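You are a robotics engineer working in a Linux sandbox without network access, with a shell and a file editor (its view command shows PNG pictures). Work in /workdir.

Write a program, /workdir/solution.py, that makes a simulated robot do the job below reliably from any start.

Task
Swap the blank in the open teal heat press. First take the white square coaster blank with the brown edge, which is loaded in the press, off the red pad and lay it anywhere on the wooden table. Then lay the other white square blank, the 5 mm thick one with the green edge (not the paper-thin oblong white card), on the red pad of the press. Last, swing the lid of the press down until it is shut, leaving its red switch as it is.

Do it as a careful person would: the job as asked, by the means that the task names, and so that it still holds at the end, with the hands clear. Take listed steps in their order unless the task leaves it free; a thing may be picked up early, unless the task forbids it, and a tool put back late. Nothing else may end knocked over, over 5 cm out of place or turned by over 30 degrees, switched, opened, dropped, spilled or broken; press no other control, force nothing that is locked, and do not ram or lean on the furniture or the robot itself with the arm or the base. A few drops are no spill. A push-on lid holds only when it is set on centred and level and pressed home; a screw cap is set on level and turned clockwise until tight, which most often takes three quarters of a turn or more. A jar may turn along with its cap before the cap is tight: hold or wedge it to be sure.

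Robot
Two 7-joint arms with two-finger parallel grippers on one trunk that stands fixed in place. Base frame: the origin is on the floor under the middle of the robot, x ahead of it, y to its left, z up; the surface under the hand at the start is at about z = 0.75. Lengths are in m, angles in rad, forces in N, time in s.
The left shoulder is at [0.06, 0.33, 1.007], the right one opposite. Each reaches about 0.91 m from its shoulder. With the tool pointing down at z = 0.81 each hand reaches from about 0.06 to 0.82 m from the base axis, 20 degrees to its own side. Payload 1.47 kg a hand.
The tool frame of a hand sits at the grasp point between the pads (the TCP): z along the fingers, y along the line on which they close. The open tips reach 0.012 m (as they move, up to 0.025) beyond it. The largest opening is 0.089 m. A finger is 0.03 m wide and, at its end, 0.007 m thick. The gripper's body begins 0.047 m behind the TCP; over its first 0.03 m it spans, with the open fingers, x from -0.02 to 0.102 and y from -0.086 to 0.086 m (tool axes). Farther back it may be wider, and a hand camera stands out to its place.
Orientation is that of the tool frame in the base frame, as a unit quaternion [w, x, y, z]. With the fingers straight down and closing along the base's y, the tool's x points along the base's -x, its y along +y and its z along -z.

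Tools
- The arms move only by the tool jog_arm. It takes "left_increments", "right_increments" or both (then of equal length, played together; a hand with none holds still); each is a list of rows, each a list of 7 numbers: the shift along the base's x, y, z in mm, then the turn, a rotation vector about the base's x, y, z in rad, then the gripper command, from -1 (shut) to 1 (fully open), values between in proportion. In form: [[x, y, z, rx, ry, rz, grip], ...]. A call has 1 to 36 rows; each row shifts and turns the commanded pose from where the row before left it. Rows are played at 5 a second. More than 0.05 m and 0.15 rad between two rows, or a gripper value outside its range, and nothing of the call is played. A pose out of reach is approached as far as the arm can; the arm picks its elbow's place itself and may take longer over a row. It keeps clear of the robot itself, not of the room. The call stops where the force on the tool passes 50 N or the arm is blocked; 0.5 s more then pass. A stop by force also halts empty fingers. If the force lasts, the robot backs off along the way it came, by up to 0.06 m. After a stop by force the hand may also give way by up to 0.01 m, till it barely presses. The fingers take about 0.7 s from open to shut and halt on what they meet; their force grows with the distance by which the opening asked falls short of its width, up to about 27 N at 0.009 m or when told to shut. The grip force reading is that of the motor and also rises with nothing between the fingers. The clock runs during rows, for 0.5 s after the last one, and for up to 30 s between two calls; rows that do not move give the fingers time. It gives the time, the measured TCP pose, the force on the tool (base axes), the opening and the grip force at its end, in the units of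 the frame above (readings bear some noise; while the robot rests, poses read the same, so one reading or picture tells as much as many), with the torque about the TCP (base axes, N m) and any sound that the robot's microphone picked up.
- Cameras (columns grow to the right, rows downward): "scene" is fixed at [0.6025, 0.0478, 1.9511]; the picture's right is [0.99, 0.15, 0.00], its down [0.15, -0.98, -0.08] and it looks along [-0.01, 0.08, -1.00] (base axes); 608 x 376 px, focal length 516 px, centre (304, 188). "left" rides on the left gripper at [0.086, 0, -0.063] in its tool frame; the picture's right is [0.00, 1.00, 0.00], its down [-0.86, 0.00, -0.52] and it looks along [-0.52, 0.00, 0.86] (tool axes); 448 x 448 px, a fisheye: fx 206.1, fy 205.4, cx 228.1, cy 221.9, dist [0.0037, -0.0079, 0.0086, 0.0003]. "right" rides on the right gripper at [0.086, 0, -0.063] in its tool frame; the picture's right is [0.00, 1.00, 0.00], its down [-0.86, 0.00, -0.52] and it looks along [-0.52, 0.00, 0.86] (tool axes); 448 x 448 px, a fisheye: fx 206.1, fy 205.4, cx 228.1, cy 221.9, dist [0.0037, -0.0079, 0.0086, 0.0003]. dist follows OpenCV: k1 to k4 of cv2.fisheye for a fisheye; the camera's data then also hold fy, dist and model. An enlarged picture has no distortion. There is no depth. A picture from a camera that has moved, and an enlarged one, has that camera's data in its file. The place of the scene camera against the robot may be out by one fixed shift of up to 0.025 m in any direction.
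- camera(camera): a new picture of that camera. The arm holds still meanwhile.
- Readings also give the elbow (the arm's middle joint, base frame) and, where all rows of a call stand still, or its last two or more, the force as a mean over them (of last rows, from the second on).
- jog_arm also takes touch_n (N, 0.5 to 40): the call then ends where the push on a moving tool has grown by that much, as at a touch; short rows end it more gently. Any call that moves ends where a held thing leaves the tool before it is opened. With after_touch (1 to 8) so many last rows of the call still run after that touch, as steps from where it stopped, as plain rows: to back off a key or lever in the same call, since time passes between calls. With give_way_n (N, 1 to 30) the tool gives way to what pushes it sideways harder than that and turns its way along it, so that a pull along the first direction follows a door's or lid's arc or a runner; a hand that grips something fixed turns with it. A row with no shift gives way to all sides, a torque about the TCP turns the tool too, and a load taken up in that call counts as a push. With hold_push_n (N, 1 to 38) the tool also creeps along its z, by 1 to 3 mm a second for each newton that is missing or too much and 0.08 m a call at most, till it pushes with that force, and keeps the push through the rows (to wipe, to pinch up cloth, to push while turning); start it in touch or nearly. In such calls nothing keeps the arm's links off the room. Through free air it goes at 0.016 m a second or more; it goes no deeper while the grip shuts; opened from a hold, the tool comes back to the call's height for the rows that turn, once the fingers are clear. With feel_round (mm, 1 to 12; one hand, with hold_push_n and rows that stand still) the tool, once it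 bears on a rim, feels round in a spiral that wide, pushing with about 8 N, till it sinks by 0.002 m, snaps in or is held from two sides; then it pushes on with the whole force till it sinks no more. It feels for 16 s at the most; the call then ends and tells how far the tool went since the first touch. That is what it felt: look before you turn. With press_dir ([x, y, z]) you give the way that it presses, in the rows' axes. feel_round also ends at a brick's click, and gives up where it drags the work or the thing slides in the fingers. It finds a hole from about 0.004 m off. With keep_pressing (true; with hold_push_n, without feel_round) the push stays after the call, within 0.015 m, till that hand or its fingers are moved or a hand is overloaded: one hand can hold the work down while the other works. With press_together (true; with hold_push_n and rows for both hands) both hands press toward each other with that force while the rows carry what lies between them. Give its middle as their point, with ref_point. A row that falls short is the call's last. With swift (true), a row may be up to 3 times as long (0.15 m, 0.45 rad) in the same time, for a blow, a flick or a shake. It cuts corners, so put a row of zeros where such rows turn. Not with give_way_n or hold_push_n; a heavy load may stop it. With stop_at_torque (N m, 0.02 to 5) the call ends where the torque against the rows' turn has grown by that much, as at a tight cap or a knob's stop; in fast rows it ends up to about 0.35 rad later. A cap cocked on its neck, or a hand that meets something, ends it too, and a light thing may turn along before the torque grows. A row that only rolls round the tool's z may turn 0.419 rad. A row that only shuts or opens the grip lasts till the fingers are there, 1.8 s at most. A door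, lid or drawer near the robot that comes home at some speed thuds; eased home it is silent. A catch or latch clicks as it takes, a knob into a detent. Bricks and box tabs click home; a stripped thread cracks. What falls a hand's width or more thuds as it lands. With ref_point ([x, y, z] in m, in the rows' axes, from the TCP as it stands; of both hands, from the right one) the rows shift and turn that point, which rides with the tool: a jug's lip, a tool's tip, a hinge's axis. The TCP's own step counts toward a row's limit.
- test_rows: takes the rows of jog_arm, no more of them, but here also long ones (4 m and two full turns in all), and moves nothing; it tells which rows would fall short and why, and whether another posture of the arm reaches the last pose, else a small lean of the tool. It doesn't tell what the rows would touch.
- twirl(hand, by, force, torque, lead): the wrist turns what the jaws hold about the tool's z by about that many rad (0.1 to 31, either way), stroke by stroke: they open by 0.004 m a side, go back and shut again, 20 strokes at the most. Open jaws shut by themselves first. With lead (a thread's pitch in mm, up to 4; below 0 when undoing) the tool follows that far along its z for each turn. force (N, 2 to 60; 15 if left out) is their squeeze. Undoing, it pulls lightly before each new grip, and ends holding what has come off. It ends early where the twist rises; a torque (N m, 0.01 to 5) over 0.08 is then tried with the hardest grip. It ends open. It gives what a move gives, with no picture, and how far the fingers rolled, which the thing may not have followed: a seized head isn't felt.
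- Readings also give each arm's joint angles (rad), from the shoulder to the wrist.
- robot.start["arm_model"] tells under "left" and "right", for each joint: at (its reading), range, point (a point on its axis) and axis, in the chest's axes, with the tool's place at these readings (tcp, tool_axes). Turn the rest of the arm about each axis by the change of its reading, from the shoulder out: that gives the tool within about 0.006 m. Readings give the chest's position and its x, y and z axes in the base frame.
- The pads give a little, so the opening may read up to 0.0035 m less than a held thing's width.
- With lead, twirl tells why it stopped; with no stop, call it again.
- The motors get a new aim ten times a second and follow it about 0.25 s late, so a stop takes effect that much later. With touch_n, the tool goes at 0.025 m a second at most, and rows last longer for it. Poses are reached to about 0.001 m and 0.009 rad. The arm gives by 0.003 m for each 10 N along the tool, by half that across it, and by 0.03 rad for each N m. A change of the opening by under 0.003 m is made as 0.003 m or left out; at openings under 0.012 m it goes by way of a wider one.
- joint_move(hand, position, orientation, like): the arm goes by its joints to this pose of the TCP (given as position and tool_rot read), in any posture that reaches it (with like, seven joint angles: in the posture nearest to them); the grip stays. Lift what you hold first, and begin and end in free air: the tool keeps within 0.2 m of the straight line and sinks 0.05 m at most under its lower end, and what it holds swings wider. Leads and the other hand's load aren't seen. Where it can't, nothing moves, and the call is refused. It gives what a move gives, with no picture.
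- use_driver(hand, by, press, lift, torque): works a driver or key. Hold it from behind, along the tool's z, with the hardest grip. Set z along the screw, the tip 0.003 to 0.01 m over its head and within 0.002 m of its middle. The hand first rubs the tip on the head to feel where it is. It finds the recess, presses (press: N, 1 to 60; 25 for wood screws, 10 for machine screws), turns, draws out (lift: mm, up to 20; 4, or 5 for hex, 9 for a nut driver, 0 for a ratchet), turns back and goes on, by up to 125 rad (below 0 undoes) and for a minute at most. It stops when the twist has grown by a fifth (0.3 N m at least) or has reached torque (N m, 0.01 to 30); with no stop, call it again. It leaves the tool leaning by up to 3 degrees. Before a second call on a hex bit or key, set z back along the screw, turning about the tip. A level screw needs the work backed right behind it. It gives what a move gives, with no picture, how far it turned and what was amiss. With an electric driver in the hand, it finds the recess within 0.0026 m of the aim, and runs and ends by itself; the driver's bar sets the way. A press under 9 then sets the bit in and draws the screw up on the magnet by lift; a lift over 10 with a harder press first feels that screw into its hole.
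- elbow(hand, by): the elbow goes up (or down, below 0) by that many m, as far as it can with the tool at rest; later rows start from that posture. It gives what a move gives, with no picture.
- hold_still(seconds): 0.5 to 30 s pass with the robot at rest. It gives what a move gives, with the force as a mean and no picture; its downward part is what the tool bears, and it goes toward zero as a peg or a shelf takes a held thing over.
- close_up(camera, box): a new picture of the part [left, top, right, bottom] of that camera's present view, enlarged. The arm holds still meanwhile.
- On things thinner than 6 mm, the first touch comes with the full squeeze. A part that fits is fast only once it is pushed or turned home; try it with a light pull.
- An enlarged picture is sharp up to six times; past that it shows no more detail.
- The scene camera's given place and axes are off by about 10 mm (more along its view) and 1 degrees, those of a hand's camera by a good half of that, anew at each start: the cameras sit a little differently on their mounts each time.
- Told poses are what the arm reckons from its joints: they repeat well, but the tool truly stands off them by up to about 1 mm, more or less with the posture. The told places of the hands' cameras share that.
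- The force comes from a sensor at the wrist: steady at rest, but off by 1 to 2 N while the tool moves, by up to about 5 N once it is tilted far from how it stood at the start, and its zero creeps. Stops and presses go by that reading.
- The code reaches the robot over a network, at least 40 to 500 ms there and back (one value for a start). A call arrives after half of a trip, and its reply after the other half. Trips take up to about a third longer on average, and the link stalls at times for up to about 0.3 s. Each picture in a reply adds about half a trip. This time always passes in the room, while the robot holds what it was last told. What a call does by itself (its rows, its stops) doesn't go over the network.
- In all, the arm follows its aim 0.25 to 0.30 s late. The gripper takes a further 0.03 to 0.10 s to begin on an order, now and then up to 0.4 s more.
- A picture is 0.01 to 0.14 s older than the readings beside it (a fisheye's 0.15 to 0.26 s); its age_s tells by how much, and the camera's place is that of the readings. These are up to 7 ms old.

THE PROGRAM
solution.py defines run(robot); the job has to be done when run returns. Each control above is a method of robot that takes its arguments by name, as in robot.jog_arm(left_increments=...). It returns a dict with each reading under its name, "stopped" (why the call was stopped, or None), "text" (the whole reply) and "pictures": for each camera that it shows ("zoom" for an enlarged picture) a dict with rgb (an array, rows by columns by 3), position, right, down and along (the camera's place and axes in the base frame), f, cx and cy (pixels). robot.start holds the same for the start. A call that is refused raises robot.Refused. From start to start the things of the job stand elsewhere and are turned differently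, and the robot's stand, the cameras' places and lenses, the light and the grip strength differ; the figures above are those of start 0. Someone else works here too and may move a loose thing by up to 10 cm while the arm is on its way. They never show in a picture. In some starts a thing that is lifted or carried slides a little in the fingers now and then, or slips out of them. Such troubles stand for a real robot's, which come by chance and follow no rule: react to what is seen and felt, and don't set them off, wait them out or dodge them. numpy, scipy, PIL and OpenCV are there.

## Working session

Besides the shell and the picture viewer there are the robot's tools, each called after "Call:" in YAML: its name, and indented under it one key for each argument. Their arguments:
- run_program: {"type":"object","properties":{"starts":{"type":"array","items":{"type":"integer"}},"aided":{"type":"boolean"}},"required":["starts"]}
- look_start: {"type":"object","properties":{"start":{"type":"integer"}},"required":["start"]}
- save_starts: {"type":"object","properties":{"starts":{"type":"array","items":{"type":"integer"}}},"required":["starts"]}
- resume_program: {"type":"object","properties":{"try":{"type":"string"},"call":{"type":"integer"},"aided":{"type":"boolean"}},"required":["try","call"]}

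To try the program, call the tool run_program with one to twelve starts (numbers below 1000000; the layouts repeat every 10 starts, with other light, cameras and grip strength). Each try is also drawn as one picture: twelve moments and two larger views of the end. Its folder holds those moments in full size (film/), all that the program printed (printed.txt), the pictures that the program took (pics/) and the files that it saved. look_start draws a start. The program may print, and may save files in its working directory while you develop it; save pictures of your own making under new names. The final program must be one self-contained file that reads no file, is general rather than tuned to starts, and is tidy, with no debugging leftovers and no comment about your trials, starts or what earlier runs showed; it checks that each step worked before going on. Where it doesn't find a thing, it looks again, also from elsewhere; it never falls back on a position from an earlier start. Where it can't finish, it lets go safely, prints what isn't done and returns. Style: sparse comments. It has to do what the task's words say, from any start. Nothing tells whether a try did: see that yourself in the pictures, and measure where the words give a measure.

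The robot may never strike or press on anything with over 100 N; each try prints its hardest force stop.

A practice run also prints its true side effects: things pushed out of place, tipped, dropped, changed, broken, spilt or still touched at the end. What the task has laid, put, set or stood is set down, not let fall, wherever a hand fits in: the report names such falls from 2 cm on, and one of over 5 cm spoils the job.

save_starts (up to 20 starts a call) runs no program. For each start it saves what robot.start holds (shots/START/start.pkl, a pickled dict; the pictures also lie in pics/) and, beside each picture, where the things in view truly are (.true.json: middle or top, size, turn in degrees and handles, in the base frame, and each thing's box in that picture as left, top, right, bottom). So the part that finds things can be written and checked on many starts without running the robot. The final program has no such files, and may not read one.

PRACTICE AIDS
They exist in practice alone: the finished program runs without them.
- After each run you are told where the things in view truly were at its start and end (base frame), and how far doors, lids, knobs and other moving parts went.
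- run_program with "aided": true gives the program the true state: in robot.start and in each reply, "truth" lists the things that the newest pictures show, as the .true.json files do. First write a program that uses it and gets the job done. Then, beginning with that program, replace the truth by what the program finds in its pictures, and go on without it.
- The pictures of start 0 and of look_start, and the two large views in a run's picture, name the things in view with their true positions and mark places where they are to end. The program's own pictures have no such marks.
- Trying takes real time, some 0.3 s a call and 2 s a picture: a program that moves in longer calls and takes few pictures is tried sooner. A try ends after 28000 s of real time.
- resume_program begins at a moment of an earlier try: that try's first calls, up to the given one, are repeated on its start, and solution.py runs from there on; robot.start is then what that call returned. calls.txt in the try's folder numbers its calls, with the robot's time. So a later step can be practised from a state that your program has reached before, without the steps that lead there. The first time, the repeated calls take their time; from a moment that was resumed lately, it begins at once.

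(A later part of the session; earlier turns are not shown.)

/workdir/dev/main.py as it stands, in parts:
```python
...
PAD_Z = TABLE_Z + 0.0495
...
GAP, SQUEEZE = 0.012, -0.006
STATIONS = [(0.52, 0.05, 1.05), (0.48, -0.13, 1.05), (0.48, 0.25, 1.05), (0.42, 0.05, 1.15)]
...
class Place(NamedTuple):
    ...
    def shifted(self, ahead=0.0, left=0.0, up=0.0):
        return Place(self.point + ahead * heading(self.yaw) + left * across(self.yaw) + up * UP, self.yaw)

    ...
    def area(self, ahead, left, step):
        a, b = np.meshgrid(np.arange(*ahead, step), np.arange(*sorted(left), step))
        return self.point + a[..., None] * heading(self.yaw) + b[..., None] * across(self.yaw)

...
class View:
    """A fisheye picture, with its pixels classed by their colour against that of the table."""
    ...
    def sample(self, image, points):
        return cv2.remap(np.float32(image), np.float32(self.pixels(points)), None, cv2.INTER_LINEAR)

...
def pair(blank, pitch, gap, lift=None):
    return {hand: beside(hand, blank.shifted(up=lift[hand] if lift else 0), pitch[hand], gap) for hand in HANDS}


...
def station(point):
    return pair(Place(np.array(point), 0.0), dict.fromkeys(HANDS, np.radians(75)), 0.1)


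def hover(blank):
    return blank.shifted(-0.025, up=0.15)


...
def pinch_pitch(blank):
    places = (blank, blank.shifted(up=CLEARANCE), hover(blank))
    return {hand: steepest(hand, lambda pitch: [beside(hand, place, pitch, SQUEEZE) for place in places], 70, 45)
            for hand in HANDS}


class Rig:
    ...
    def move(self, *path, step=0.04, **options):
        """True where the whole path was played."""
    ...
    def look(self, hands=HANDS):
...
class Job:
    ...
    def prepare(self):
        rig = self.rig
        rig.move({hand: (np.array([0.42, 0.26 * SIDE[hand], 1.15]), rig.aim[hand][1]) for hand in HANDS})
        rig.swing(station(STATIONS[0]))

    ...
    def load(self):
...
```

View /tmp/a.png

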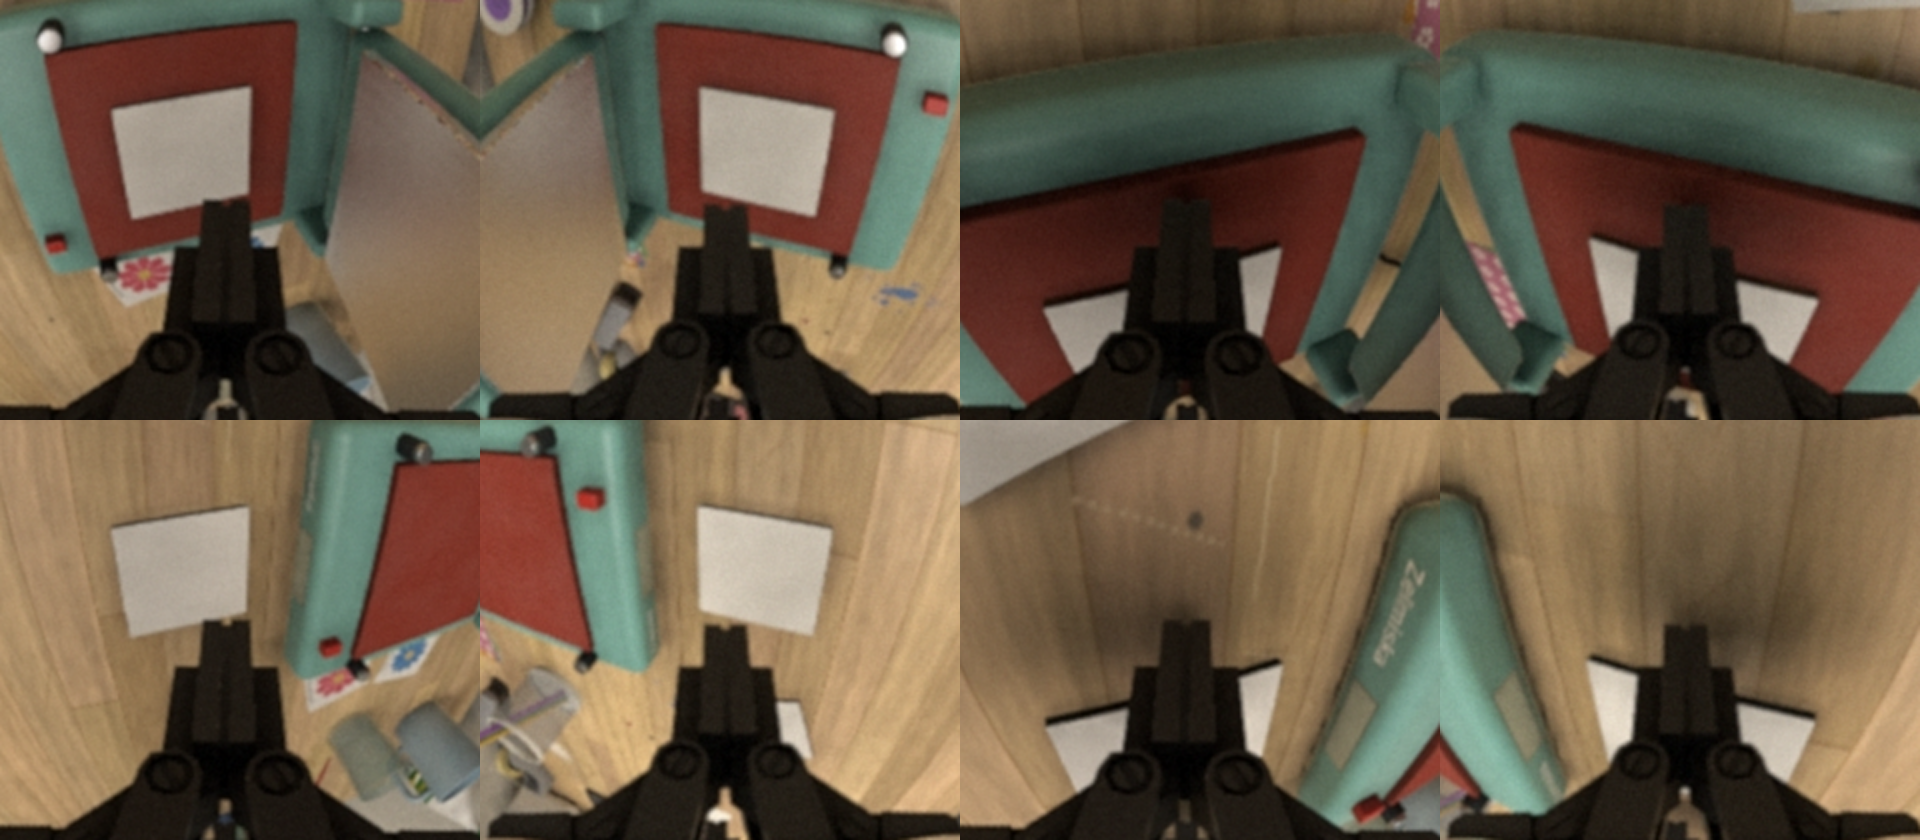

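```bash
cd /workdir && cat > dev/gather.py <<'EOF'

def run(robot):
    job = Job(robot); job.prepare(); rig = job.rig
    for point in STATIONS:
        rig.move(station(point)); rig.look()
    t = next(v for k, v in _T.items() if k.endswith('pad'))
    job.pad = Place(np.r_[t['top'][:2], PAD_Z], np.radians((t['yaw'] + 360) % 360 - 180))
    for place in (job.pad, job.stage):
        rig.move(pair(hover(place), pinch_pitch(job.bay), GAP)); rig.look()
EOF
cat dev/main.py dev/debug.py dev/gather.py > solution.py; python3 - <<'EOF'
import pickle
d=pickle.load(open('/workdir/runs/011_start21/v00.pkl','rb'))
print(d[0][4]['heat press pad'], d[0][4]['green edged coaster blank']); print(d[0][1].keys())
EOF
```

```text
{'name': 'heat press pad', 'top': [0.765, 0.144, 0.799], 'size': [0.15, 0.16], 'yaw': -179.0} {'name': 'green edged coaster blank', 'centre': [0.344, -0.154, 0.752], 'size': [0.09, 0.09, 0.005], 'yaw': -128.0, 'tilt': 0, 'foot_top_z': [0.75, 0.755]}
dict_keys(['position', 'right', 'down', 'along', 'f', 'cx', 'cy', 'fy', 'dist', 'model', 'age_s', 'rgb'])
```

Call:
run_program:
  starts: [30,31,32,33,34,35,36,37,38,39,41,44]
  aided: true

```text
start 30: the program ran to its end; ended at 38 s after 27 calls; force stops 0; side effects: none; picture: runs/012_start30/film.png
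truly, at the start (base frame, m): brown edged coaster blank middle [0.735, 0.213, 0.802], turned -176.0 degrees; craft table top [0.636, 0.512, 0.75], turned -176.0 degrees; green edged coaster blank middle [0.329, -0.025, 0.752], turned 143.0 degrees; heat press pad top [0.735, 0.213, 0.799], turned -176.0 degrees; heat press lid middle [0.837, 0.221, 0.93], turned to 79.9 degrees (shut -1.0, open 80.0)
truly, at the end (base frame, m): brown edged coaster blank middle [0.735, 0.213, 0.802], turned -176.0 degrees; craft table top [0.636, 0.512, 0.75], turned -176.0 degrees; green edged coaster blank middle [0.329, -0.025, 0.752], turned 143.0 degrees; heat press pad top [0.735, 0.213, 0.799], turned -176.0 degrees; heat press lid middle [0.837, 0.221, 0.93], turned to 79.9 degrees (shut -1.0, open 80.0); heat press switch middle [0.633, 0.146, 0.798], slid to 0.0 (shut 0.0, open 0.016); flower transfer sheet middle [0.704, 0.036, 0.75], turned -72.0 degrees; heat press middle [0.74, 0.214, 0.795], turned -176.0 degrees; heat press platen middle [0.815, 0.219, 0.935], turned to -0.0 degrees (shut -2.0, open 2.0); glue stick middle [0.573, 0.582, 0.798], turned -176.0 degrees; brush water glass middle [0.752, -0.076, 0.8], turned -176.0 degrees; colored pencil middle [0.779, 0.46, 0.82], turned 180.0 degrees; pen pot middle [0.762, 0.466, 0.799], turned -176.0 degrees; colored pencil middle [0.779, 0.467, 0.82], turned -176.0 degrees; colored pencil middle [0.778, 0.475, 0.82], turned -171.0 degrees; flower transfer sheet middle [0.809, 0.038, 0.75], turned -99.0 degrees
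truly, parts that move: heat press lid turns from -1 (shut) to 80 (open) degrees: 79.9 at the start, 79.9 to 79.9 on the way, 79.9 at the end; heat press platen turns from -2 (shut) to 2 (open) degrees: -0 at the start, -0 to -0 on the way, -0 at the end; heat press switch slides from 0 (shut) to 16 (open) mm: 0 at the start, 0 to 0 on the way, 0 at the end

start 31: the program ran to its end; ended at 40 s after 27 calls; force stops 0; side effects: none; picture: runs/012_start31/film.png
truly, at the start (base frame, m): brown edged coaster blank middle [0.765, 0.144, 0.802], turned -179.0 degrees; craft table top [0.684, 0.448, 0.75], turned -179.0 degrees; green edged coaster blank middle [0.344, -0.154, 0.752], turned -128.0 degrees; heat press pad top [0.765, 0.144, 0.799], turned -179.0 degrees; heat press lid middle [0.866, 0.146, 0.93], turned to 79.9 degrees (shut -1.0, open 80.0)
truly, at the end (base frame, m): brown edged coaster blank middle [0.765, 0.144, 0.802], turned -179.0 degrees; craft table top [0.684, 0.448, 0.75], turned -179.0 degrees; green edged coaster blank middle [0.344, -0.154, 0.752], turned -128.0 degrees; heat press pad top [0.765, 0.144, 0.799], turned -179.0 degrees; heat press lid middle [0.866, 0.146, 0.93], turned to 79.9 degrees (shut -1.0, open 80.0); heat press switch middle [0.659, 0.083, 0.798], slid to 0.0 (shut 0.0, open 0.016); flower transfer sheet middle [0.722, -0.031, 0.75], turned -75.0 degrees; heat press middle [0.77, 0.144, 0.795], turned -179.0 degrees; heat press platen middle [0.844, 0.145, 0.935], turned to -0.0 degrees (shut -2.0, open 2.0); brush water glass middle [0.764, -0.146, 0.8], turned -179.0 degrees; glue stick middle [0.625, 0.522, 0.798], turned -179.0 degrees; colored pencil middle [0.823,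 0.388, 0.82], turned 176.0 degrees; pen pot middle [0.806, 0.395, 0.799], turned -179.0 degrees; flower transfer sheet middle [0.827, -0.035, 0.75], turned -102.0 degrees; colored pencil middle [0.823, 0.395, 0.82], turned -179.0 degrees; colored pencil middle [0.822, 0.402, 0.82], turned -175.0 degrees
truly, parts that move: heat press lid turns from -1 (shut) to 80 (open) degrees: 79.9 at the start, 79.9 to 79.9 on the way, 79.9 at the end; heat press switch slides from 0 (shut) to 16 (open) mm: 0 at the start, 0 to 0 on the way, 0 at the end; heat press platen turns from -2 (shut) to 2 (open) degrees: -0 at the start, -0 to -0 on the way, -0 at the end

start 32: the program ran to its end; ended at 49 s after 27 calls; force stops 0; side effects: none; picture: runs/012_start32/film.png
truly, at the start (base frame, m): brown edged coaster blank middle [0.742, 0.125, 0.802], turned 180.0 degrees; craft table top [0.668, 0.43, 0.75], turned 180.0 degrees; green edged coaster blank middle [0.513, -0.114, 0.752], turned -162.0 degrees; heat press pad top [0.742, 0.125, 0.799], turned 180.0 degrees; heat press lid middle [0.844, 0.124, 0.93], turned to 79.9 degrees (shut -1.0, open 80.0)
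truly, at the end (base frame, m): brown edged coaster blank middle [0.742, 0.125, 0.802], turned 180.0 degrees; craft table top [0.668, 0.43, 0.75], turned 180.0 degrees; green edged coaster blank middle [0.513, -0.114, 0.752], turned -162.0 degrees; heat press pad top [0.742, 0.125, 0.799], turned 180.0 degrees; heat press lid middle [0.844, 0.124, 0.93], turned to 79.9 degrees (shut -1.0, open 80.0); heat press switch middle [0.635, 0.066, 0.798], slid to 0.0 (shut 0.0, open 0.016); flower transfer sheet middle [0.696, -0.05, 0.75], turned -76.0 degrees; heat press middle [0.747, 0.125, 0.795], turned 180.0 degrees; heat press platen middle [0.822, 0.124, 0.935], turned to -0.0 degrees (shut -2.0, open 2.0); brush water glass middle [0.735, -0.165, 0.8], turned 180.0 degrees; glue stick middle [0.61, 0.506, 0.798], turned 180.0 degrees; colored pencil middle [0.805, 0.367, 0.82], turned 175.0 degrees; pen pot middle [0.789, 0.374, 0.799], turned 180.0 degrees; flower transfer sheet middle [0.801, -0.056, 0.75], turned -103.0 degrees; colored pencil middle [0.806, 0.374, 0.82], turned 180.0 degrees; colored pencil middle [0.806, 0.382, 0.82], turned -176.0 degrees
truly, parts that move: heat press lid turns from -1 (shut) to 80 (open) degrees: 79.9 at the start, 79.9 to 79.9 on the way, 79.9 at the end; heat press switch slides from 0 (shut) to 16 (open) mm: 0 at the start, 0 to 0 on the way, 0 at the end; heat press platen turns from -2 (shut) to 2 (open) degrees: -0 at the start, -0 to -0 on the way, -0 at the end

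start 33: the program ran to its end; ended at 36 s after 27 calls; force stops 0; side effects: none; picture: runs/012_start33/film.png
truly, at the start (base frame, m): brown edged coaster blank middle [0.782, 0.067, 0.802], turned 177.0 degrees; craft table top [0.719, 0.375, 0.75], turned 177.0 degrees; green edged coaster blank middle [0.616, -0.133, 0.752], turned 97.0 degrees; heat press pad top [0.782, 0.067, 0.799], turned 177.0 degrees; heat press lid middle [0.883, 0.063, 0.93], turned to 79.9 degrees (shut -1.0, open 80.0)
truly, at the end (base frame, m): brown edged coaster blank middle [0.782, 0.067, 0.802], turned 177.0 degrees; craft table top [0.719, 0.375, 0.75], turned 177.0 degrees; green edged coaster blank middle [0.616, -0.133, 0.752], turned 97.0 degrees; heat press pad top [0.782, 0.067, 0.799], turned 177.0 degrees; heat press lid middle [0.883, 0.063, 0.93], turned to 79.9 degrees (shut -1.0, open 80.0); heat press switch middle [0.672, 0.012, 0.798], slid to 0.0 (shut 0.0, open 0.016); flower transfer sheet middle [0.729, -0.106, 0.75], turned -79.0 degrees; heat press middle [0.787, 0.067, 0.795], turned 177.0 degrees; heat press platen middle [0.861, 0.064, 0.935], turned to -0.0 degrees (shut -2.0, open 2.0); glue stick middle [0.664, 0.453, 0.798], turned 177.0 degrees; brush water glass middle [0.764, -0.222, 0.8], turned 177.0 degrees; colored pencil middle [0.854, 0.307, 0.82], turned 173.0 degrees; pen pot middle [0.838, 0.315, 0.799], turned 177.0 degrees; colored pencil middle [0.855, 0.314, 0.82], turned 177.0 degrees; flower transfer sheet middle [0.834, -0.115, 0.75], turned -106.0 degrees; colored pencil middle [0.854, 0.322, 0.82], turned -178.0 degrees
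truly, parts that move: heat press lid turns from -1 (shut) to 80 (open) degrees: 79.9 at the start, 79.9 to 79.9 on the way, 79.9 at the end; heat press switch slides from 0 (shut) to 16 (open) mm: 0 at the start, 0 to 0 on the way, 0 at the end; heat press platen turns from -2 (shut) to 2 (open) degrees: -0 at the start, -0 to -0 on the way, -0 at the end

start 34: the program ran to its end; ended at 41 s after 27 calls; force stops 0; side effects: none; picture: runs/012_start34/film.png
truly, at the start (base frame, m): brown edged coaster blank middle [0.794, 0.145, 0.802], turned -176.0 degrees; craft table top [0.695, 0.444, 0.75], turned -176.0 degrees; green edged coaster blank middle [0.403, -0.19, 0.752], turned -10.0 degrees; heat press pad top [0.794, 0.145, 0.799], turned -176.0 degrees; heat press lid middle [0.895, 0.153, 0.93], turned to 79.9 degrees (shut -1.0, open 80.0)
truly, at the end (base frame, m): brown edged coaster blank middle [0.794, 0.145, 0.802], turned -176.0 degrees; craft table top [0.695, 0.444, 0.75], turned -176.0 degrees; green edged coaster blank middle [0.403, -0.19, 0.752], turned -10.0 degrees; heat press pad top [0.794, 0.145, 0.799], turned -176.0 degrees; heat press lid middle [0.895, 0.153, 0.93], turned to 79.9 degrees (shut -1.0, open 80.0); heat press switch middle [0.692, 0.078, 0.798], slid to 0.0 (shut 0.0, open 0.016); flower transfer sheet middle [0.762, -0.033, 0.75], turned -72.0 degrees; heat press middle [0.799, 0.146, 0.795], turned -176.0 degrees; heat press platen middle [0.873, 0.151, 0.935], turned to -0.0 degrees (shut -2.0, open 2.0); glue stick middle [0.632, 0.514, 0.798], turned -176.0 degrees; brush water glass middle [0.81, -0.144, 0.8], turned -176.0 degrees; colored pencil middle [0.838, 0.392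, 0.82], turned 180.0 degrees; pen pot middle [0.821, 0.398, 0.799], turned -176.0 degrees; colored pencil middle [0.838, 0.399, 0.82], turned -176.0 degrees; colored pencil middle [0.837, 0.406, 0.82], turned -171.0 degrees; flower transfer sheet middle [0.867, -0.03, 0.75], turned -99.0 degrees
truly, parts that move: heat press lid turns from -1 (shut) to 80 (open) degrees: 79.9 at the start, 79.9 to 79.9 on the way, 79.9 at the end; heat press platen turns from -2 (shut) to 2 (open) degrees: -0 at the start, -0 to -0 on the way, -0 at the end; heat press switch slides from 0 (shut) to 16 (open) mm: 0 at the start, 0 to 0 on the way, 0 at the end

start 35: the program ran to its end; ended at 36 s after 27 calls; force stops 0; side effects: none; picture: runs/012_start35/film.png
truly, at the start (base frame, m): brown edged coaster blank middle [0.766, 0.063, 0.802], turned 174.0 degrees; craft table top [0.722, 0.375, 0.75], turned 174.0 degrees; green edged coaster blank middle [0.453, 0.005, 0.752], turned -76.0 degrees; heat press pad top [0.766, 0.063, 0.799], turned 174.0 degrees; heat press lid middle [0.867, 0.052, 0.93], turned to 79.9 degrees (shut -1.0, open 80.0)
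truly, at the end (base frame, m): brown edged coaster blank middle [0.766, 0.063, 0.802], turned 174.0 degrees; craft table top [0.722, 0.375, 0.75], turned 174.0 degrees; green edged coaster blank middle [0.453, 0.005, 0.752], turned -76.0 degrees; heat press pad top [0.766, 0.063, 0.799], turned 174.0 degrees; heat press lid middle [0.867, 0.052, 0.93], turned to 79.9 degrees (shut -1.0, open 80.0); heat press switch middle [0.654, 0.015, 0.798], slid to 0.0 (shut 0.0, open 0.016); flower transfer sheet middle [0.703, -0.106, 0.75], turned -82.0 degrees; heat press middle [0.771, 0.063, 0.795], turned 174.0 degrees; heat press platen middle [0.845, 0.055, 0.935], turned to -0.0 degrees (shut -2.0, open 2.0); brush water glass middle [0.73, -0.225, 0.8], turned 174.0 degrees; glue stick middle [0.673, 0.456, 0.798], turned 174.0 degrees; colored pencil middle [0.853, 0.298, 0.82], turned 169.0 degrees; flower transfer sheet middle [0.807, -0.122, 0.75], turned -109.0 degrees; pen pot middle [0.838, 0.307, 0.799], turned 174.0 degrees; colored pencil middle [0.855, 0.305, 0.82], turned 174.0 degrees; colored pencil middle [0.855, 0.313, 0.82], turned 178.0 degrees
truly, parts that move: heat press lid turns from -1 (shut) to 80 (open) degrees: 79.9 at the start, 79.9 to 79.9 on the way, 79.9 at the end; heat press switch slides from 0 (shut) to 16 (open) mm: 0 at the start, 0 to 0 on the way, 0 at the end; heat press platen turns from -2 (shut) to 2 (open) degrees: -0 at the start, -0 to -0 on the way, -0 at the end

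start 36: the program ran to its end; ended at 42 s after 27 calls; force stops 0; side effects: none; picture: runs/012_start36/film.png
truly, at the start (base frame, m): brown edged coaster blank middle [0.784, 0.139, 0.802], turned -179.0 degrees; craft table top [0.702, 0.442, 0.75], turned -179.0 degrees; green edged coaster blank middle [0.547, 0.079, 0.752], turned -63.0 degrees; heat press pad top [0.784, 0.139, 0.799], turned -179.0 degrees; heat press lid middle [0.885, 0.14, 0.93], turned to 79.9 degrees (shut -1.0, open 80.0)
truly, at the end (base frame, m): brown edged coaster blank middle [0.784, 0.139, 0.802], turned -179.0 degrees; craft table top [0.702, 0.442, 0.75], turned -179.0 degrees; green edged coaster blank middle [0.547, 0.079, 0.752], turned -63.0 degrees; heat press pad top [0.784, 0.139, 0.799], turned -179.0 degrees; heat press lid middle [0.885, 0.14, 0.93], turned to 79.9 degrees (shut -1.0, open 80.0); heat press switch middle [0.678, 0.077, 0.798], slid to 0.0 (shut 0.0, open 0.016); flower transfer sheet middle [0.741, -0.037, 0.75], turned -75.0 degrees; heat press middle [0.789, 0.139, 0.795], turned -179.0 degrees; heat press platen middle [0.863, 0.14, 0.935], turned to -0.0 degrees (shut -2.0, open 2.0); brush water glass middle [0.783, -0.151, 0.8], turned -179.0 degrees; glue stick middle [0.643, 0.516, 0.798], turned -179.0 degrees; colored pencil middle [0.841, 0.382, 0.82], turned 176.0 degrees; pen pot middle [0.825, 0.389, 0.799], turned -179.0 degrees; colored pencil middle [0.841, 0.39, 0.82], turned -179.0 degrees; flower transfer sheet middle [0.846, -0.04, 0.75], turned -102.0 degrees; colored pencil middle [0.841, 0.397, 0.82], turned -175.0 degrees
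truly, parts that move: heat press lid turns from -1 (shut) to 80 (open) degrees: 79.9 at the start, 79.9 to 79.9 on the way, 79.9 at the end; heat press switch slides from 0 (shut) to 16 (open) mm: 0 at the start, 0 to 0 on the way, 0 at the end; heat press platen turns from -2 (shut) to 2 (open) degrees: -0 at the start, -0 to -0 on the way, -0 at the end

start 37: the program ran to its end; ended at 40 s after 27 calls; force stops 0; side effects: none; picture: runs/012_start37/film.png
truly, at the start (base frame, m): brown edged coaster blank middle [0.73, 0.152, 0.802], turned -177.0 degrees; craft table top [0.639, 0.453, 0.75], turned -177.0 degrees; green edged coaster blank middle [0.377, 0.194, 0.752], turned -125.0 degrees; heat press pad top [0.73, 0.152, 0.799], turned -177.0 degrees; heat press lid middle [0.831, 0.157, 0.93], turned to 79.9 degrees (shut -1.0, open 80.0)
truly, at the end (base frame, m): brown edged coaster blank middle [0.73, 0.152, 0.802], turned -177.0 degrees; craft table top [0.639, 0.453, 0.75], turned -177.0 degrees; green edged coaster blank middle [0.377, 0.194, 0.752], turned -125.0 degrees; heat press pad top [0.73, 0.152, 0.799], turned -177.0 degrees; heat press lid middle [0.831, 0.157, 0.93], turned to 79.9 degrees (shut -1.0, open 80.0); heat press switch middle [0.626, 0.087, 0.798], slid to 0.0 (shut 0.0, open 0.016); flower transfer sheet middle [0.693, -0.025, 0.75], turned -73.0 degrees; heat press middle [0.735, 0.152, 0.795], turned -177.0 degrees; heat press platen middle [0.809, 0.156, 0.935], turned to -0.0 degrees (shut -2.0, open 2.0); brush water glass middle [0.738, -0.138, 0.8], turned -177.0 degrees; glue stick middle [0.578, 0.526, 0.798], turned -177.0 degrees; colored pencil middle [0.78, 0.397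, 0.82], turned 178.0 degrees; flower transfer sheet middle [0.798, -0.025, 0.75], turned -100.0 degrees; pen pot middle [0.764, 0.404, 0.799], turned -177.0 degrees; colored pencil middle [0.78, 0.405, 0.82], turned -177.0 degrees; colored pencil middle [0.78, 0.412, 0.82], turned -173.0 degrees
truly, parts that move: heat press lid turns from -1 (shut) to 80 (open) degrees: 79.9 at the start, 79.9 to 79.9 on the way, 79.9 at the end; heat press switch slides from 0 (shut) to 16 (open) mm: 0 at the start, 0 to 0 on the way, 0 at the end; heat press platen turns from -2 (shut) to 2 (open) degrees: -0 at the start, -0 to -0 on the way, -0 at the end

start 38: the program ran to its end; ended at 37 s after 27 calls; force stops 0; side effects: none; picture: runs/012_start38/film.png
truly, at the start (base frame, m): brown edged coaster blank middle [0.787, 0.175, 0.802], turned -174.0 degrees; craft table top [0.676, 0.469, 0.75], turned -174.0 degrees; green edged coaster blank middle [0.491, -0.059, 0.752], turned 18.0 degrees; heat press pad top [0.787, 0.175, 0.799], turned -174.0 degrees; heat press lid middle [0.888, 0.186, 0.93], turned to 79.9 degrees (shut -1.0, open 80.0)
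truly, at the end (base frame, m): brown edged coaster blank middle [0.787, 0.175, 0.802], turned -174.0 degrees; craft table top [0.676, 0.469, 0.75], turned -174.0 degrees; green edged coaster blank middle [0.491, -0.059, 0.752], turned 18.0 degrees; heat press pad top [0.787, 0.175, 0.799], turned -174.0 degrees; heat press lid middle [0.888, 0.186, 0.93], turned to 79.9 degrees (shut -1.0, open 80.0); heat press switch middle [0.687, 0.103, 0.798], slid to 0.0 (shut 0.0, open 0.016); flower transfer sheet middle [0.762, -0.004, 0.75], turned -70.0 degrees; heat press middle [0.792, 0.175, 0.795], turned -174.0 degrees; heat press platen middle [0.866, 0.183, 0.935], turned to -0.0 degrees (shut -2.0, open 2.0); glue stick middle [0.61, 0.537, 0.798], turned -174.0 degrees; brush water glass middle [0.814, -0.114, 0.8], turned -174.0 degrees; colored pencil middle [0.82, 0.422, 0.82], turned -178.0 degrees; pen pot middle [0.803, 0.428, 0.799], turned -174.0 degrees; colored pencil middle [0.82, 0.43, 0.82], turned -174.0 degrees; colored pencil middle [0.819, 0.437, 0.82], turned -169.0 degrees; flower transfer sheet middle [0.866, 0.002, 0.75], turned -97.0 degrees
truly, parts that move: heat press lid turns from -1 (shut) to 80 (open) degrees: 79.9 at the start, 79.9 to 79.9 on the way, 79.9 at the end; heat press switch slides from 0 (shut) to 16 (open) mm: 0 at the start, 0 to 0 on the way, 0 at the end; heat press platen turns from -2 (shut) to 2 (open) degrees: -0 at the start, -0 to -0 on the way, -0 at the end

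start 39: the program ran to its end; ended at 39 s after 27 calls; force stops 0; side effects: none; picture: runs/012_start39/film.png
truly, at the start (base frame, m): brown edged coaster blank middle [0.734, -0.063, 0.802], turned 174.0 degrees; craft table top [0.69, 0.248, 0.75], turned 174.0 degrees; green edged coaster blank middle [0.457, -0.1, 0.752], turned -53.0 degrees; heat press pad top [0.734, -0.063, 0.799], turned 174.0 degrees; heat press lid middle [0.835, -0.074, 0.93], turned to 79.9 degrees (shut -1.0, open 80.0)
truly, at the end (base frame, m): brown edged coaster blank middle [0.734, -0.063, 0.802], turned 174.0 degrees; craft table top [0.69, 0.248, 0.75], turned 174.0 degrees; green edged coaster blank middle [0.457, -0.1, 0.752], turned -53.0 degrees; heat press pad top [0.734, -0.063, 0.799], turned 174.0 degrees; heat press lid middle [0.835, -0.074, 0.93], turned to 79.9 degrees (shut -1.0, open 80.0); heat press switch middle [0.621, -0.112, 0.798], slid to 0.0 (shut 0.0, open 0.016); flower transfer sheet middle [0.671, -0.233, 0.75], turned -82.0 degrees; heat press middle [0.739, -0.064, 0.795], turned 174.0 degrees; heat press platen middle [0.813, -0.072, 0.935], turned to -0.0 degrees (shut -2.0, open 2.0); brush water glass middle [0.698, -0.351, 0.8], turned 174.0 degrees; glue stick middle [0.641, 0.329, 0.798], turned 174.0 degrees; colored pencil middle [0.821, 0.171, 0.82], turned 169.0 degrees; pen pot middle [0.806, 0.18, 0.799], turned 174.0 degrees; flower transfer sheet middle [0.775, -0.249, 0.75], turned -109.0 degrees; colored pencil middle [0.822, 0.178, 0.82], turned 174.0 degrees; colored pencil middle [0.823, 0.186, 0.82], turned 178.0 degrees
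truly, parts that move: heat press lid turns from -1 (shut) to 80 (open) degrees: 79.9 at the start, 79.9 to 79.9 on the way, 79.9 at the end; heat press switch slides from 0 (shut) to 16 (open) mm: 0 at the start, 0 to 0 on the way, 0 at the end; heat press platen turns from -2 (shut) to 2 (open) degrees: -0 at the start, -0 to -0 on the way, -0 at the end

start 41: the program ran to its end; ended at 41 s after 27 calls; force stops 0; side effects: none; picture: runs/012_start41/film.png
truly, at the start (base frame, m): brown edged coaster blank middle [0.765, 0.144, 0.802], turned -179.0 degrees; craft table top [0.684, 0.448, 0.75], turned -179.0 degrees; green edged coaster blank middle [0.344, -0.154, 0.752], turned -128.0 degrees; heat press pad top [0.765, 0.144, 0.799], turned -179.0 degrees; heat press lid middle [0.866, 0.146, 0.93], turned to 79.9 degrees (shut -1.0, open 80.0)
truly, at the end (base frame, m): brown edged coaster blank middle [0.765, 0.144, 0.802], turned -179.0 degrees; craft table top [0.684, 0.448, 0.75], turned -179.0 degrees; green edged coaster blank middle [0.344, -0.154, 0.752], turned -128.0 degrees; heat press pad top [0.765, 0.144, 0.799], turned -179.0 degrees; heat press lid middle [0.866, 0.146, 0.93], turned to 79.9 degrees (shut -1.0, open 80.0); heat press switch middle [0.659, 0.083, 0.798], slid to 0.0 (shut 0.0, open 0.016); flower transfer sheet middle [0.722, -0.031, 0.75], turned -75.0 degrees; heat press middle [0.77, 0.144, 0.795], turned -179.0 degrees; heat press platen middle [0.844, 0.145, 0.935], turned to -0.0 degrees (shut -2.0, open 2.0); brush water glass middle [0.764, -0.146, 0.8], turned -179.0 degrees; glue stick middle [0.625, 0.522, 0.798], turned -179.0 degrees; colored pencil middle [0.823,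 0.388, 0.82], turned 176.0 degrees; pen pot middle [0.806, 0.395, 0.799], turned -179.0 degrees; flower transfer sheet middle [0.827, -0.035, 0.75], turned -102.0 degrees; colored pencil middle [0.823, 0.395, 0.82], turned -179.0 degrees; colored pencil middle [0.822, 0.402, 0.82], turned -175.0 degrees
truly, parts that move: heat press lid turns from -1 (shut) to 80 (open) degrees: 79.9 at the start, 79.9 to 79.9 on the way, 79.9 at the end; heat press switch slides from 0 (shut) to 16 (open) mm: 0 at the start, 0 to 0 on the way, 0 at the end; heat press platen turns from -2 (shut) to 2 (open) degrees: -0 at the start, -0 to -0 on the way, -0 at the end

start 44: the program ran to its end; ended at 40 s after 27 calls; force stops 0; side effects: none; picture: runs/012_start44/film.png
truly, at the start (base frame, m): brown edged coaster blank middle [0.794, 0.145, 0.802], turned -176.0 degrees; craft table top [0.695, 0.444, 0.75], turned -176.0 degrees; green edged coaster blank middle [0.403, -0.19, 0.752], turned -10.0 degrees; heat press pad top [0.794, 0.145, 0.799], turned -176.0 degrees; heat press lid middle [0.895, 0.153, 0.93], turned to 79.9 degrees (shut -1.0, open 80.0)
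truly, at the end (base frame, m): brown edged coaster blank middle [0.794, 0.145, 0.802], turned -176.0 degrees; craft table top [0.695, 0.444, 0.75], turned -176.0 degrees; green edged coaster blank middle [0.403, -0.19, 0.752], turned -10.0 degrees; heat press pad top [0.794, 0.145, 0.799], turned -176.0 degrees; heat press lid middle [0.895, 0.153, 0.93], turned to 79.9 degrees (shut -1.0, open 80.0); heat press switch middle [0.692, 0.078, 0.798], slid to 0.0 (shut 0.0, open 0.016); flower transfer sheet middle [0.762, -0.033, 0.75], turned -72.0 degrees; heat press middle [0.799, 0.146, 0.795], turned -176.0 degrees; heat press platen middle [0.873, 0.151, 0.935], turned to -0.0 degrees (shut -2.0, open 2.0); glue stick middle [0.632, 0.514, 0.798], turned -176.0 degrees; brush water glass middle [0.81, -0.144, 0.8], turned -176.0 degrees; colored pencil middle [0.838, 0.392, 0.82], turned 180.0 degrees; pen pot middle [0.821, 0.398, 0.799], turned -176.0 degrees; colored pencil middle [0.838, 0.399, 0.82], turned -176.0 degrees; colored pencil middle [0.837, 0.406, 0.82], turned -171.0 degrees; flower transfer sheet middle [0.867, -0.03, 0.75], turned -99.0 degrees
truly, parts that move: heat press lid turns from -1 (shut) to 80 (open) degrees: 79.9 at the start, 79.9 to 79.9 on the way, 79.9 at the end; heat press switch slides from 0 (shut) to 16 (open) mm: 0 at the start, 0 to 0 on the way, 0 at the end; heat press platen turns from -2 (shut) to 2 (open) degrees: -0 at the start, -0 to -0 on the way, -0 at the end
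```

```bash
cd /workdir && cat > dev/data.py <<'EOF'
import sys,pickle,glob,numpy as np
sys.path.insert(0,'/workdir/dev')
import main as M
def truth(T):
    out={}
    for k,t in T.items():
        if 'coaster' in k:
            c=t['centre']; out[k[:5]]=M.Place(np.r_[c[:2],M.PAD_Z if c[2]>0.78 else M.TABLE_Z],np.radians(t['yaw']))
        if k.endswith('pad'): out['pad']=M.Place(np.r_[t['top'][:2],M.PAD_Z],np.radians((t['yaw']+360)%360-180))
    return out
def load(f):
    d=pickle.load(open(f,'rb'))
    return [M.View(p,(0,0,0) if m is None else m,w) for h,p,m,w,T in d], truth(d[0][4])
def files(pat='01[0-2]'): return sorted(glob.glob(f'/workdir/runs/{pat}_start*/v*.pkl'))
EOF
cat > /tmp/st.py <<'EOF'
import sys; sys.path.insert(0,'/workdir/dev')
from data import *
R=[]
for f in files():
    views,T=load(f)
    for v in views:
        if v.origin[2]<0.98: continue
        for k in ('brown','green'):
            if k not in T: continue
            b=T[k].shifted(up=0.005); pts=b.area((-.028,.028),(-.028,.028),0.004)
            if v.sample(v.clear,pts).mean()<0.95: continue
            rgb=v.sample(v.rgb,pts).reshape(-1,3); m=np.median(rgb,0)
            ring=np.concatenate([b.area((-.06,.06),(s*.06,s*.07),0.004).reshape(-1,1,3) for s in(-1,1)])
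            o=np.median(v.sample(v.rgb,ring).reshape(-1,3),0)
            L=np.log(m+4)-v.wood_colour; O=np.log(o+4)-v.wood_colour
            R.append((f[-22:],k,b.raised,*m,*L,*O,v.sample(v.white,pts).mean(),np.log(rgb[:,2]+4).std(),*(np.exp(v.wood_colour)-4)))
import pickle; pickle.dump(R,open('/tmp/R.pkl','wb'))
A=np.array([r[2:] for r in R],float); np.set_printoptions(precision=2,suppress=True,linewidth=200)
print(len(A))
for name,sel in(('pad',A[:,0]==1),('table',A[:,0]==0)):
    a=A[sel]; q=[0,1,5,50,95,99,100]
    print(name,len(a))
    for n,x in (('R',a[:,1]),('b-r',a[:,6]-a[:,4]),('r-g',a[:,4]-a[:,5]),('b-g',a[:,6]-a[:,5]),('g',a[:,5]),('b',a[:,6]),('b-ob',a[:,6]-a[:,9]),('g-og',a[:,5]-a[:,8]),('white',a[:,10]),('std',a[:,11]),('woodR',a[:,12])): print('  ',n,np.percentile(x,q))
for r in sorted(R,key=lambda r:r[12])[:25]: print(r[0],r[1],np.array(r[2:],float))
EOF
python3 /tmp/st.py
```

```text
614
pad 300
   R [ 85.17  95.63 114.48 186.89 249.16 254.67 254.79]
   b-r [0.31 0.32 0.34 0.37 0.64 0.67 0.69]
   r-g [-0.48 -0.48 -0.46 -0.14 -0.13 -0.12 -0.11]
   b-g [0.12 0.18 0.19 0.23 0.25 0.26 0.27]
   g [-0.12 -0.1  -0.05  0.21  0.32  0.36  0.44]
   b [0.07 0.08 0.15 0.43 0.55 0.6  0.69]
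   b-ob [-0.03 -0.02  0.17  1.41  1.48  1.49  1.5 ]
   g-og [-0.01 -0.    0.06  1.26  1.3   1.32  1.34]
   white [0. 0. 0. 1. 1. 1. 1.]
   std [0.   0.   0.   0.01 0.06 0.27 0.32]
   woodR [139.9  139.9  139.9  179.87 226.67 237.99 237.99]
table 314
   R [141.86 160.89 169.58 205.5  254.4  254.81 254.85]
   b-r [0.33 0.33 0.34 0.37 0.43 0.54 0.54]
   r-g [-0.23 -0.21 -0.17 -0.14 -0.13 -0.12 -0.12]
   b-g [0.2  0.2  0.21 0.23 0.27 0.32 0.35]
   g [-0.01  0.07  0.12  0.28  0.42  0.47  0.49]
   b [0.22 0.27 0.36 0.51 0.66 0.71 0.73]
   b-ob [0.42 0.46 0.49 0.57 0.67 0.71 1.39]
   g-og [0.14 0.22 0.26 0.33 0.41 0.47 1.11]
   white [0.   0.09 1.   1.   1.   1.   1.  ]
   std [0.   0.   0.01 0.01 0.04 0.06 0.2 ]
   woodR [139.9  139.9  139.9  179.87 225.23 232.32 237.99]
uns/010_start2/v16.pkl green [  1.   101.29 135.74 113.66  -0.4    0.07   0.27  -0.41   0.07   0.24   0.     0.22 153.29 125.79  85.75]
uns/010_start2/v16.pkl green [  1.   111.16 145.5  121.75  -0.45   0.03   0.21  -0.6   -0.31  -0.2    0.     0.19 176.2  141.7   97.62]
uns/010_start8/v21.pkl green [  1.    94.4  124.7  107.39  -0.53  -0.06   0.14  -0.52  -0.06   0.13   0.     0.08 163.71 132.37  93.1 ]
uns/010_start8/v21.pkl green [  1.    93.63 124.09 106.36  -0.52  -0.04   0.16  -0.54  -0.1   -0.06   0.     0.03 160.5  129.65  89.74]
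ns/011_start20/v13.pkl green [  1.   103.84 138.18 119.16  -0.47   0.     0.18  -0.47   0.     0.19   0.     0.31 168.06 137.93  99.3 ]
ns/011_start20/v13.pkl green [  1.   115.57 160.78 149.66  -0.45   0.02   0.2   -0.96  -0.56  -0.46   0.     0.05 183.59 157.78 121.55]
ns/011_start21/v00.pkl green [  0.   254.45 254.38 244.9    0.11   0.35   0.66   0.02   0.03   0.07   0.     0.01 226.67 178.82 125.05]
ns/011_start21/v03.pkl green [  0.   254.41 254.39 244.01   0.11   0.35   0.65   0.02   0.02   0.06   0.     0.01 226.67 178.82 125.05]
ns/011_start21/v10.pkl brown [  1.   109.19 138.1  116.26  -0.55  -0.1    0.09  -0.58  -0.13   0.01   0.     0.27 192.24 152.68 105.7 ]
ns/011_start21/v10.pkl brown [  1.   127.92 160.15 135.76  -0.56  -0.11   0.08  -0.7   -0.34  -0.25   0.     0.08 226.67 178.82 125.05]
ns/011_start22/v20.pkl green [  1.   101.31 131.43 107.69  -0.47  -0.05   0.08  -0.54  -0.06   0.11   0.     0.32 165.32 137.7   99.52]
ns/011_start22/v20.pkl green [  1.   109.66 160.47 144.41  -0.41   0.07   0.25  -0.44  -0.02   0.08   0.     0.15 166.97 148.98 111.26]
ns/011_start23/v28.pkl green [  1.    85.17 117.89 102.85  -0.48  -0.     0.2   -0.33   0.01   0.18   0.     0.05 139.9  118.48  83.86]
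ns/011_start23/v28.pkl green [  1.   120.78 167.38 147.12  -0.5   -0.03   0.17  -0.42  -0.03   0.17   0.     0.09 201.48 172.36 122.89]
ns/011_start25/v13.pkl green [  1.   114.65 151.72 136.05  -0.49  -0.03   0.16  -0.48  -0.03   0.14   0.     0.06 189.91 156.55 115.3 ]
ns/011_start25/v13.pkl green [  1.   122.91 163.82 146.67  -0.53  -0.07   0.11  -0.54  -0.08   0.09   0.     0.13 212.45 176.5  131.28]
ns/011_start26/v13.pkl green [  1.   103.37 150.88 143.45  -0.54  -0.06   0.12  -0.54  -0.07   0.09   0.     0.06 179.87 160.37 126.72]
ns/011_start26/v13.pkl green [  1.    95.64 134.93 126.04  -0.58  -0.11   0.07  -0.68  -0.22  -0.2    0.     0.02 174.09 150.88 117.53]
ns/011_start27/v13.pkl green [  1.   122.55 162.13 137.14  -0.56  -0.1    0.08  -0.56  -0.1    0.09   0.     0.27 216.68 180.22 125.88]
ns/011_start27/v13.pkl green [  1.   110.88 147.51 122.74  -0.5   -0.04   0.14  -0.48  -0.03   0.16   0.     0.15 185.61 154.47 105.88]
ns/011_start28/v17.pkl green [  1.   126.01 164.44 138.89  -0.36   0.09   0.28  -0.42  -0.02   0.11   0.     0.23 182.71 149.22 103.72]
ns/011_start28/v17.pkl green [  1.    96.62 124.22 105.1   -0.41   0.07   0.28  -0.42   0.04   0.2    0.     0.01 148.02 115.97  78.7 ]
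ns/011_start29/v16.pkl green [  1.   108.8  143.38 126.97  -0.42   0.04   0.23  -0.41   0.03   0.21   0.     0.05 167.49 137.5  100.14]
ns/011_start29/v16.pkl green [  1.   104.48 142.72 126.89  -0.42   0.06   0.24  -0.42   0.06   0.26   0.     0.24 161.46 134.65  99.33]
ns/012_start41/v00.pkl green [  0.   254.65 254.7  254.26   0.07   0.26   0.61   0.02   0.04   0.07   0.     0.   237.99 195.12 136.56]
```

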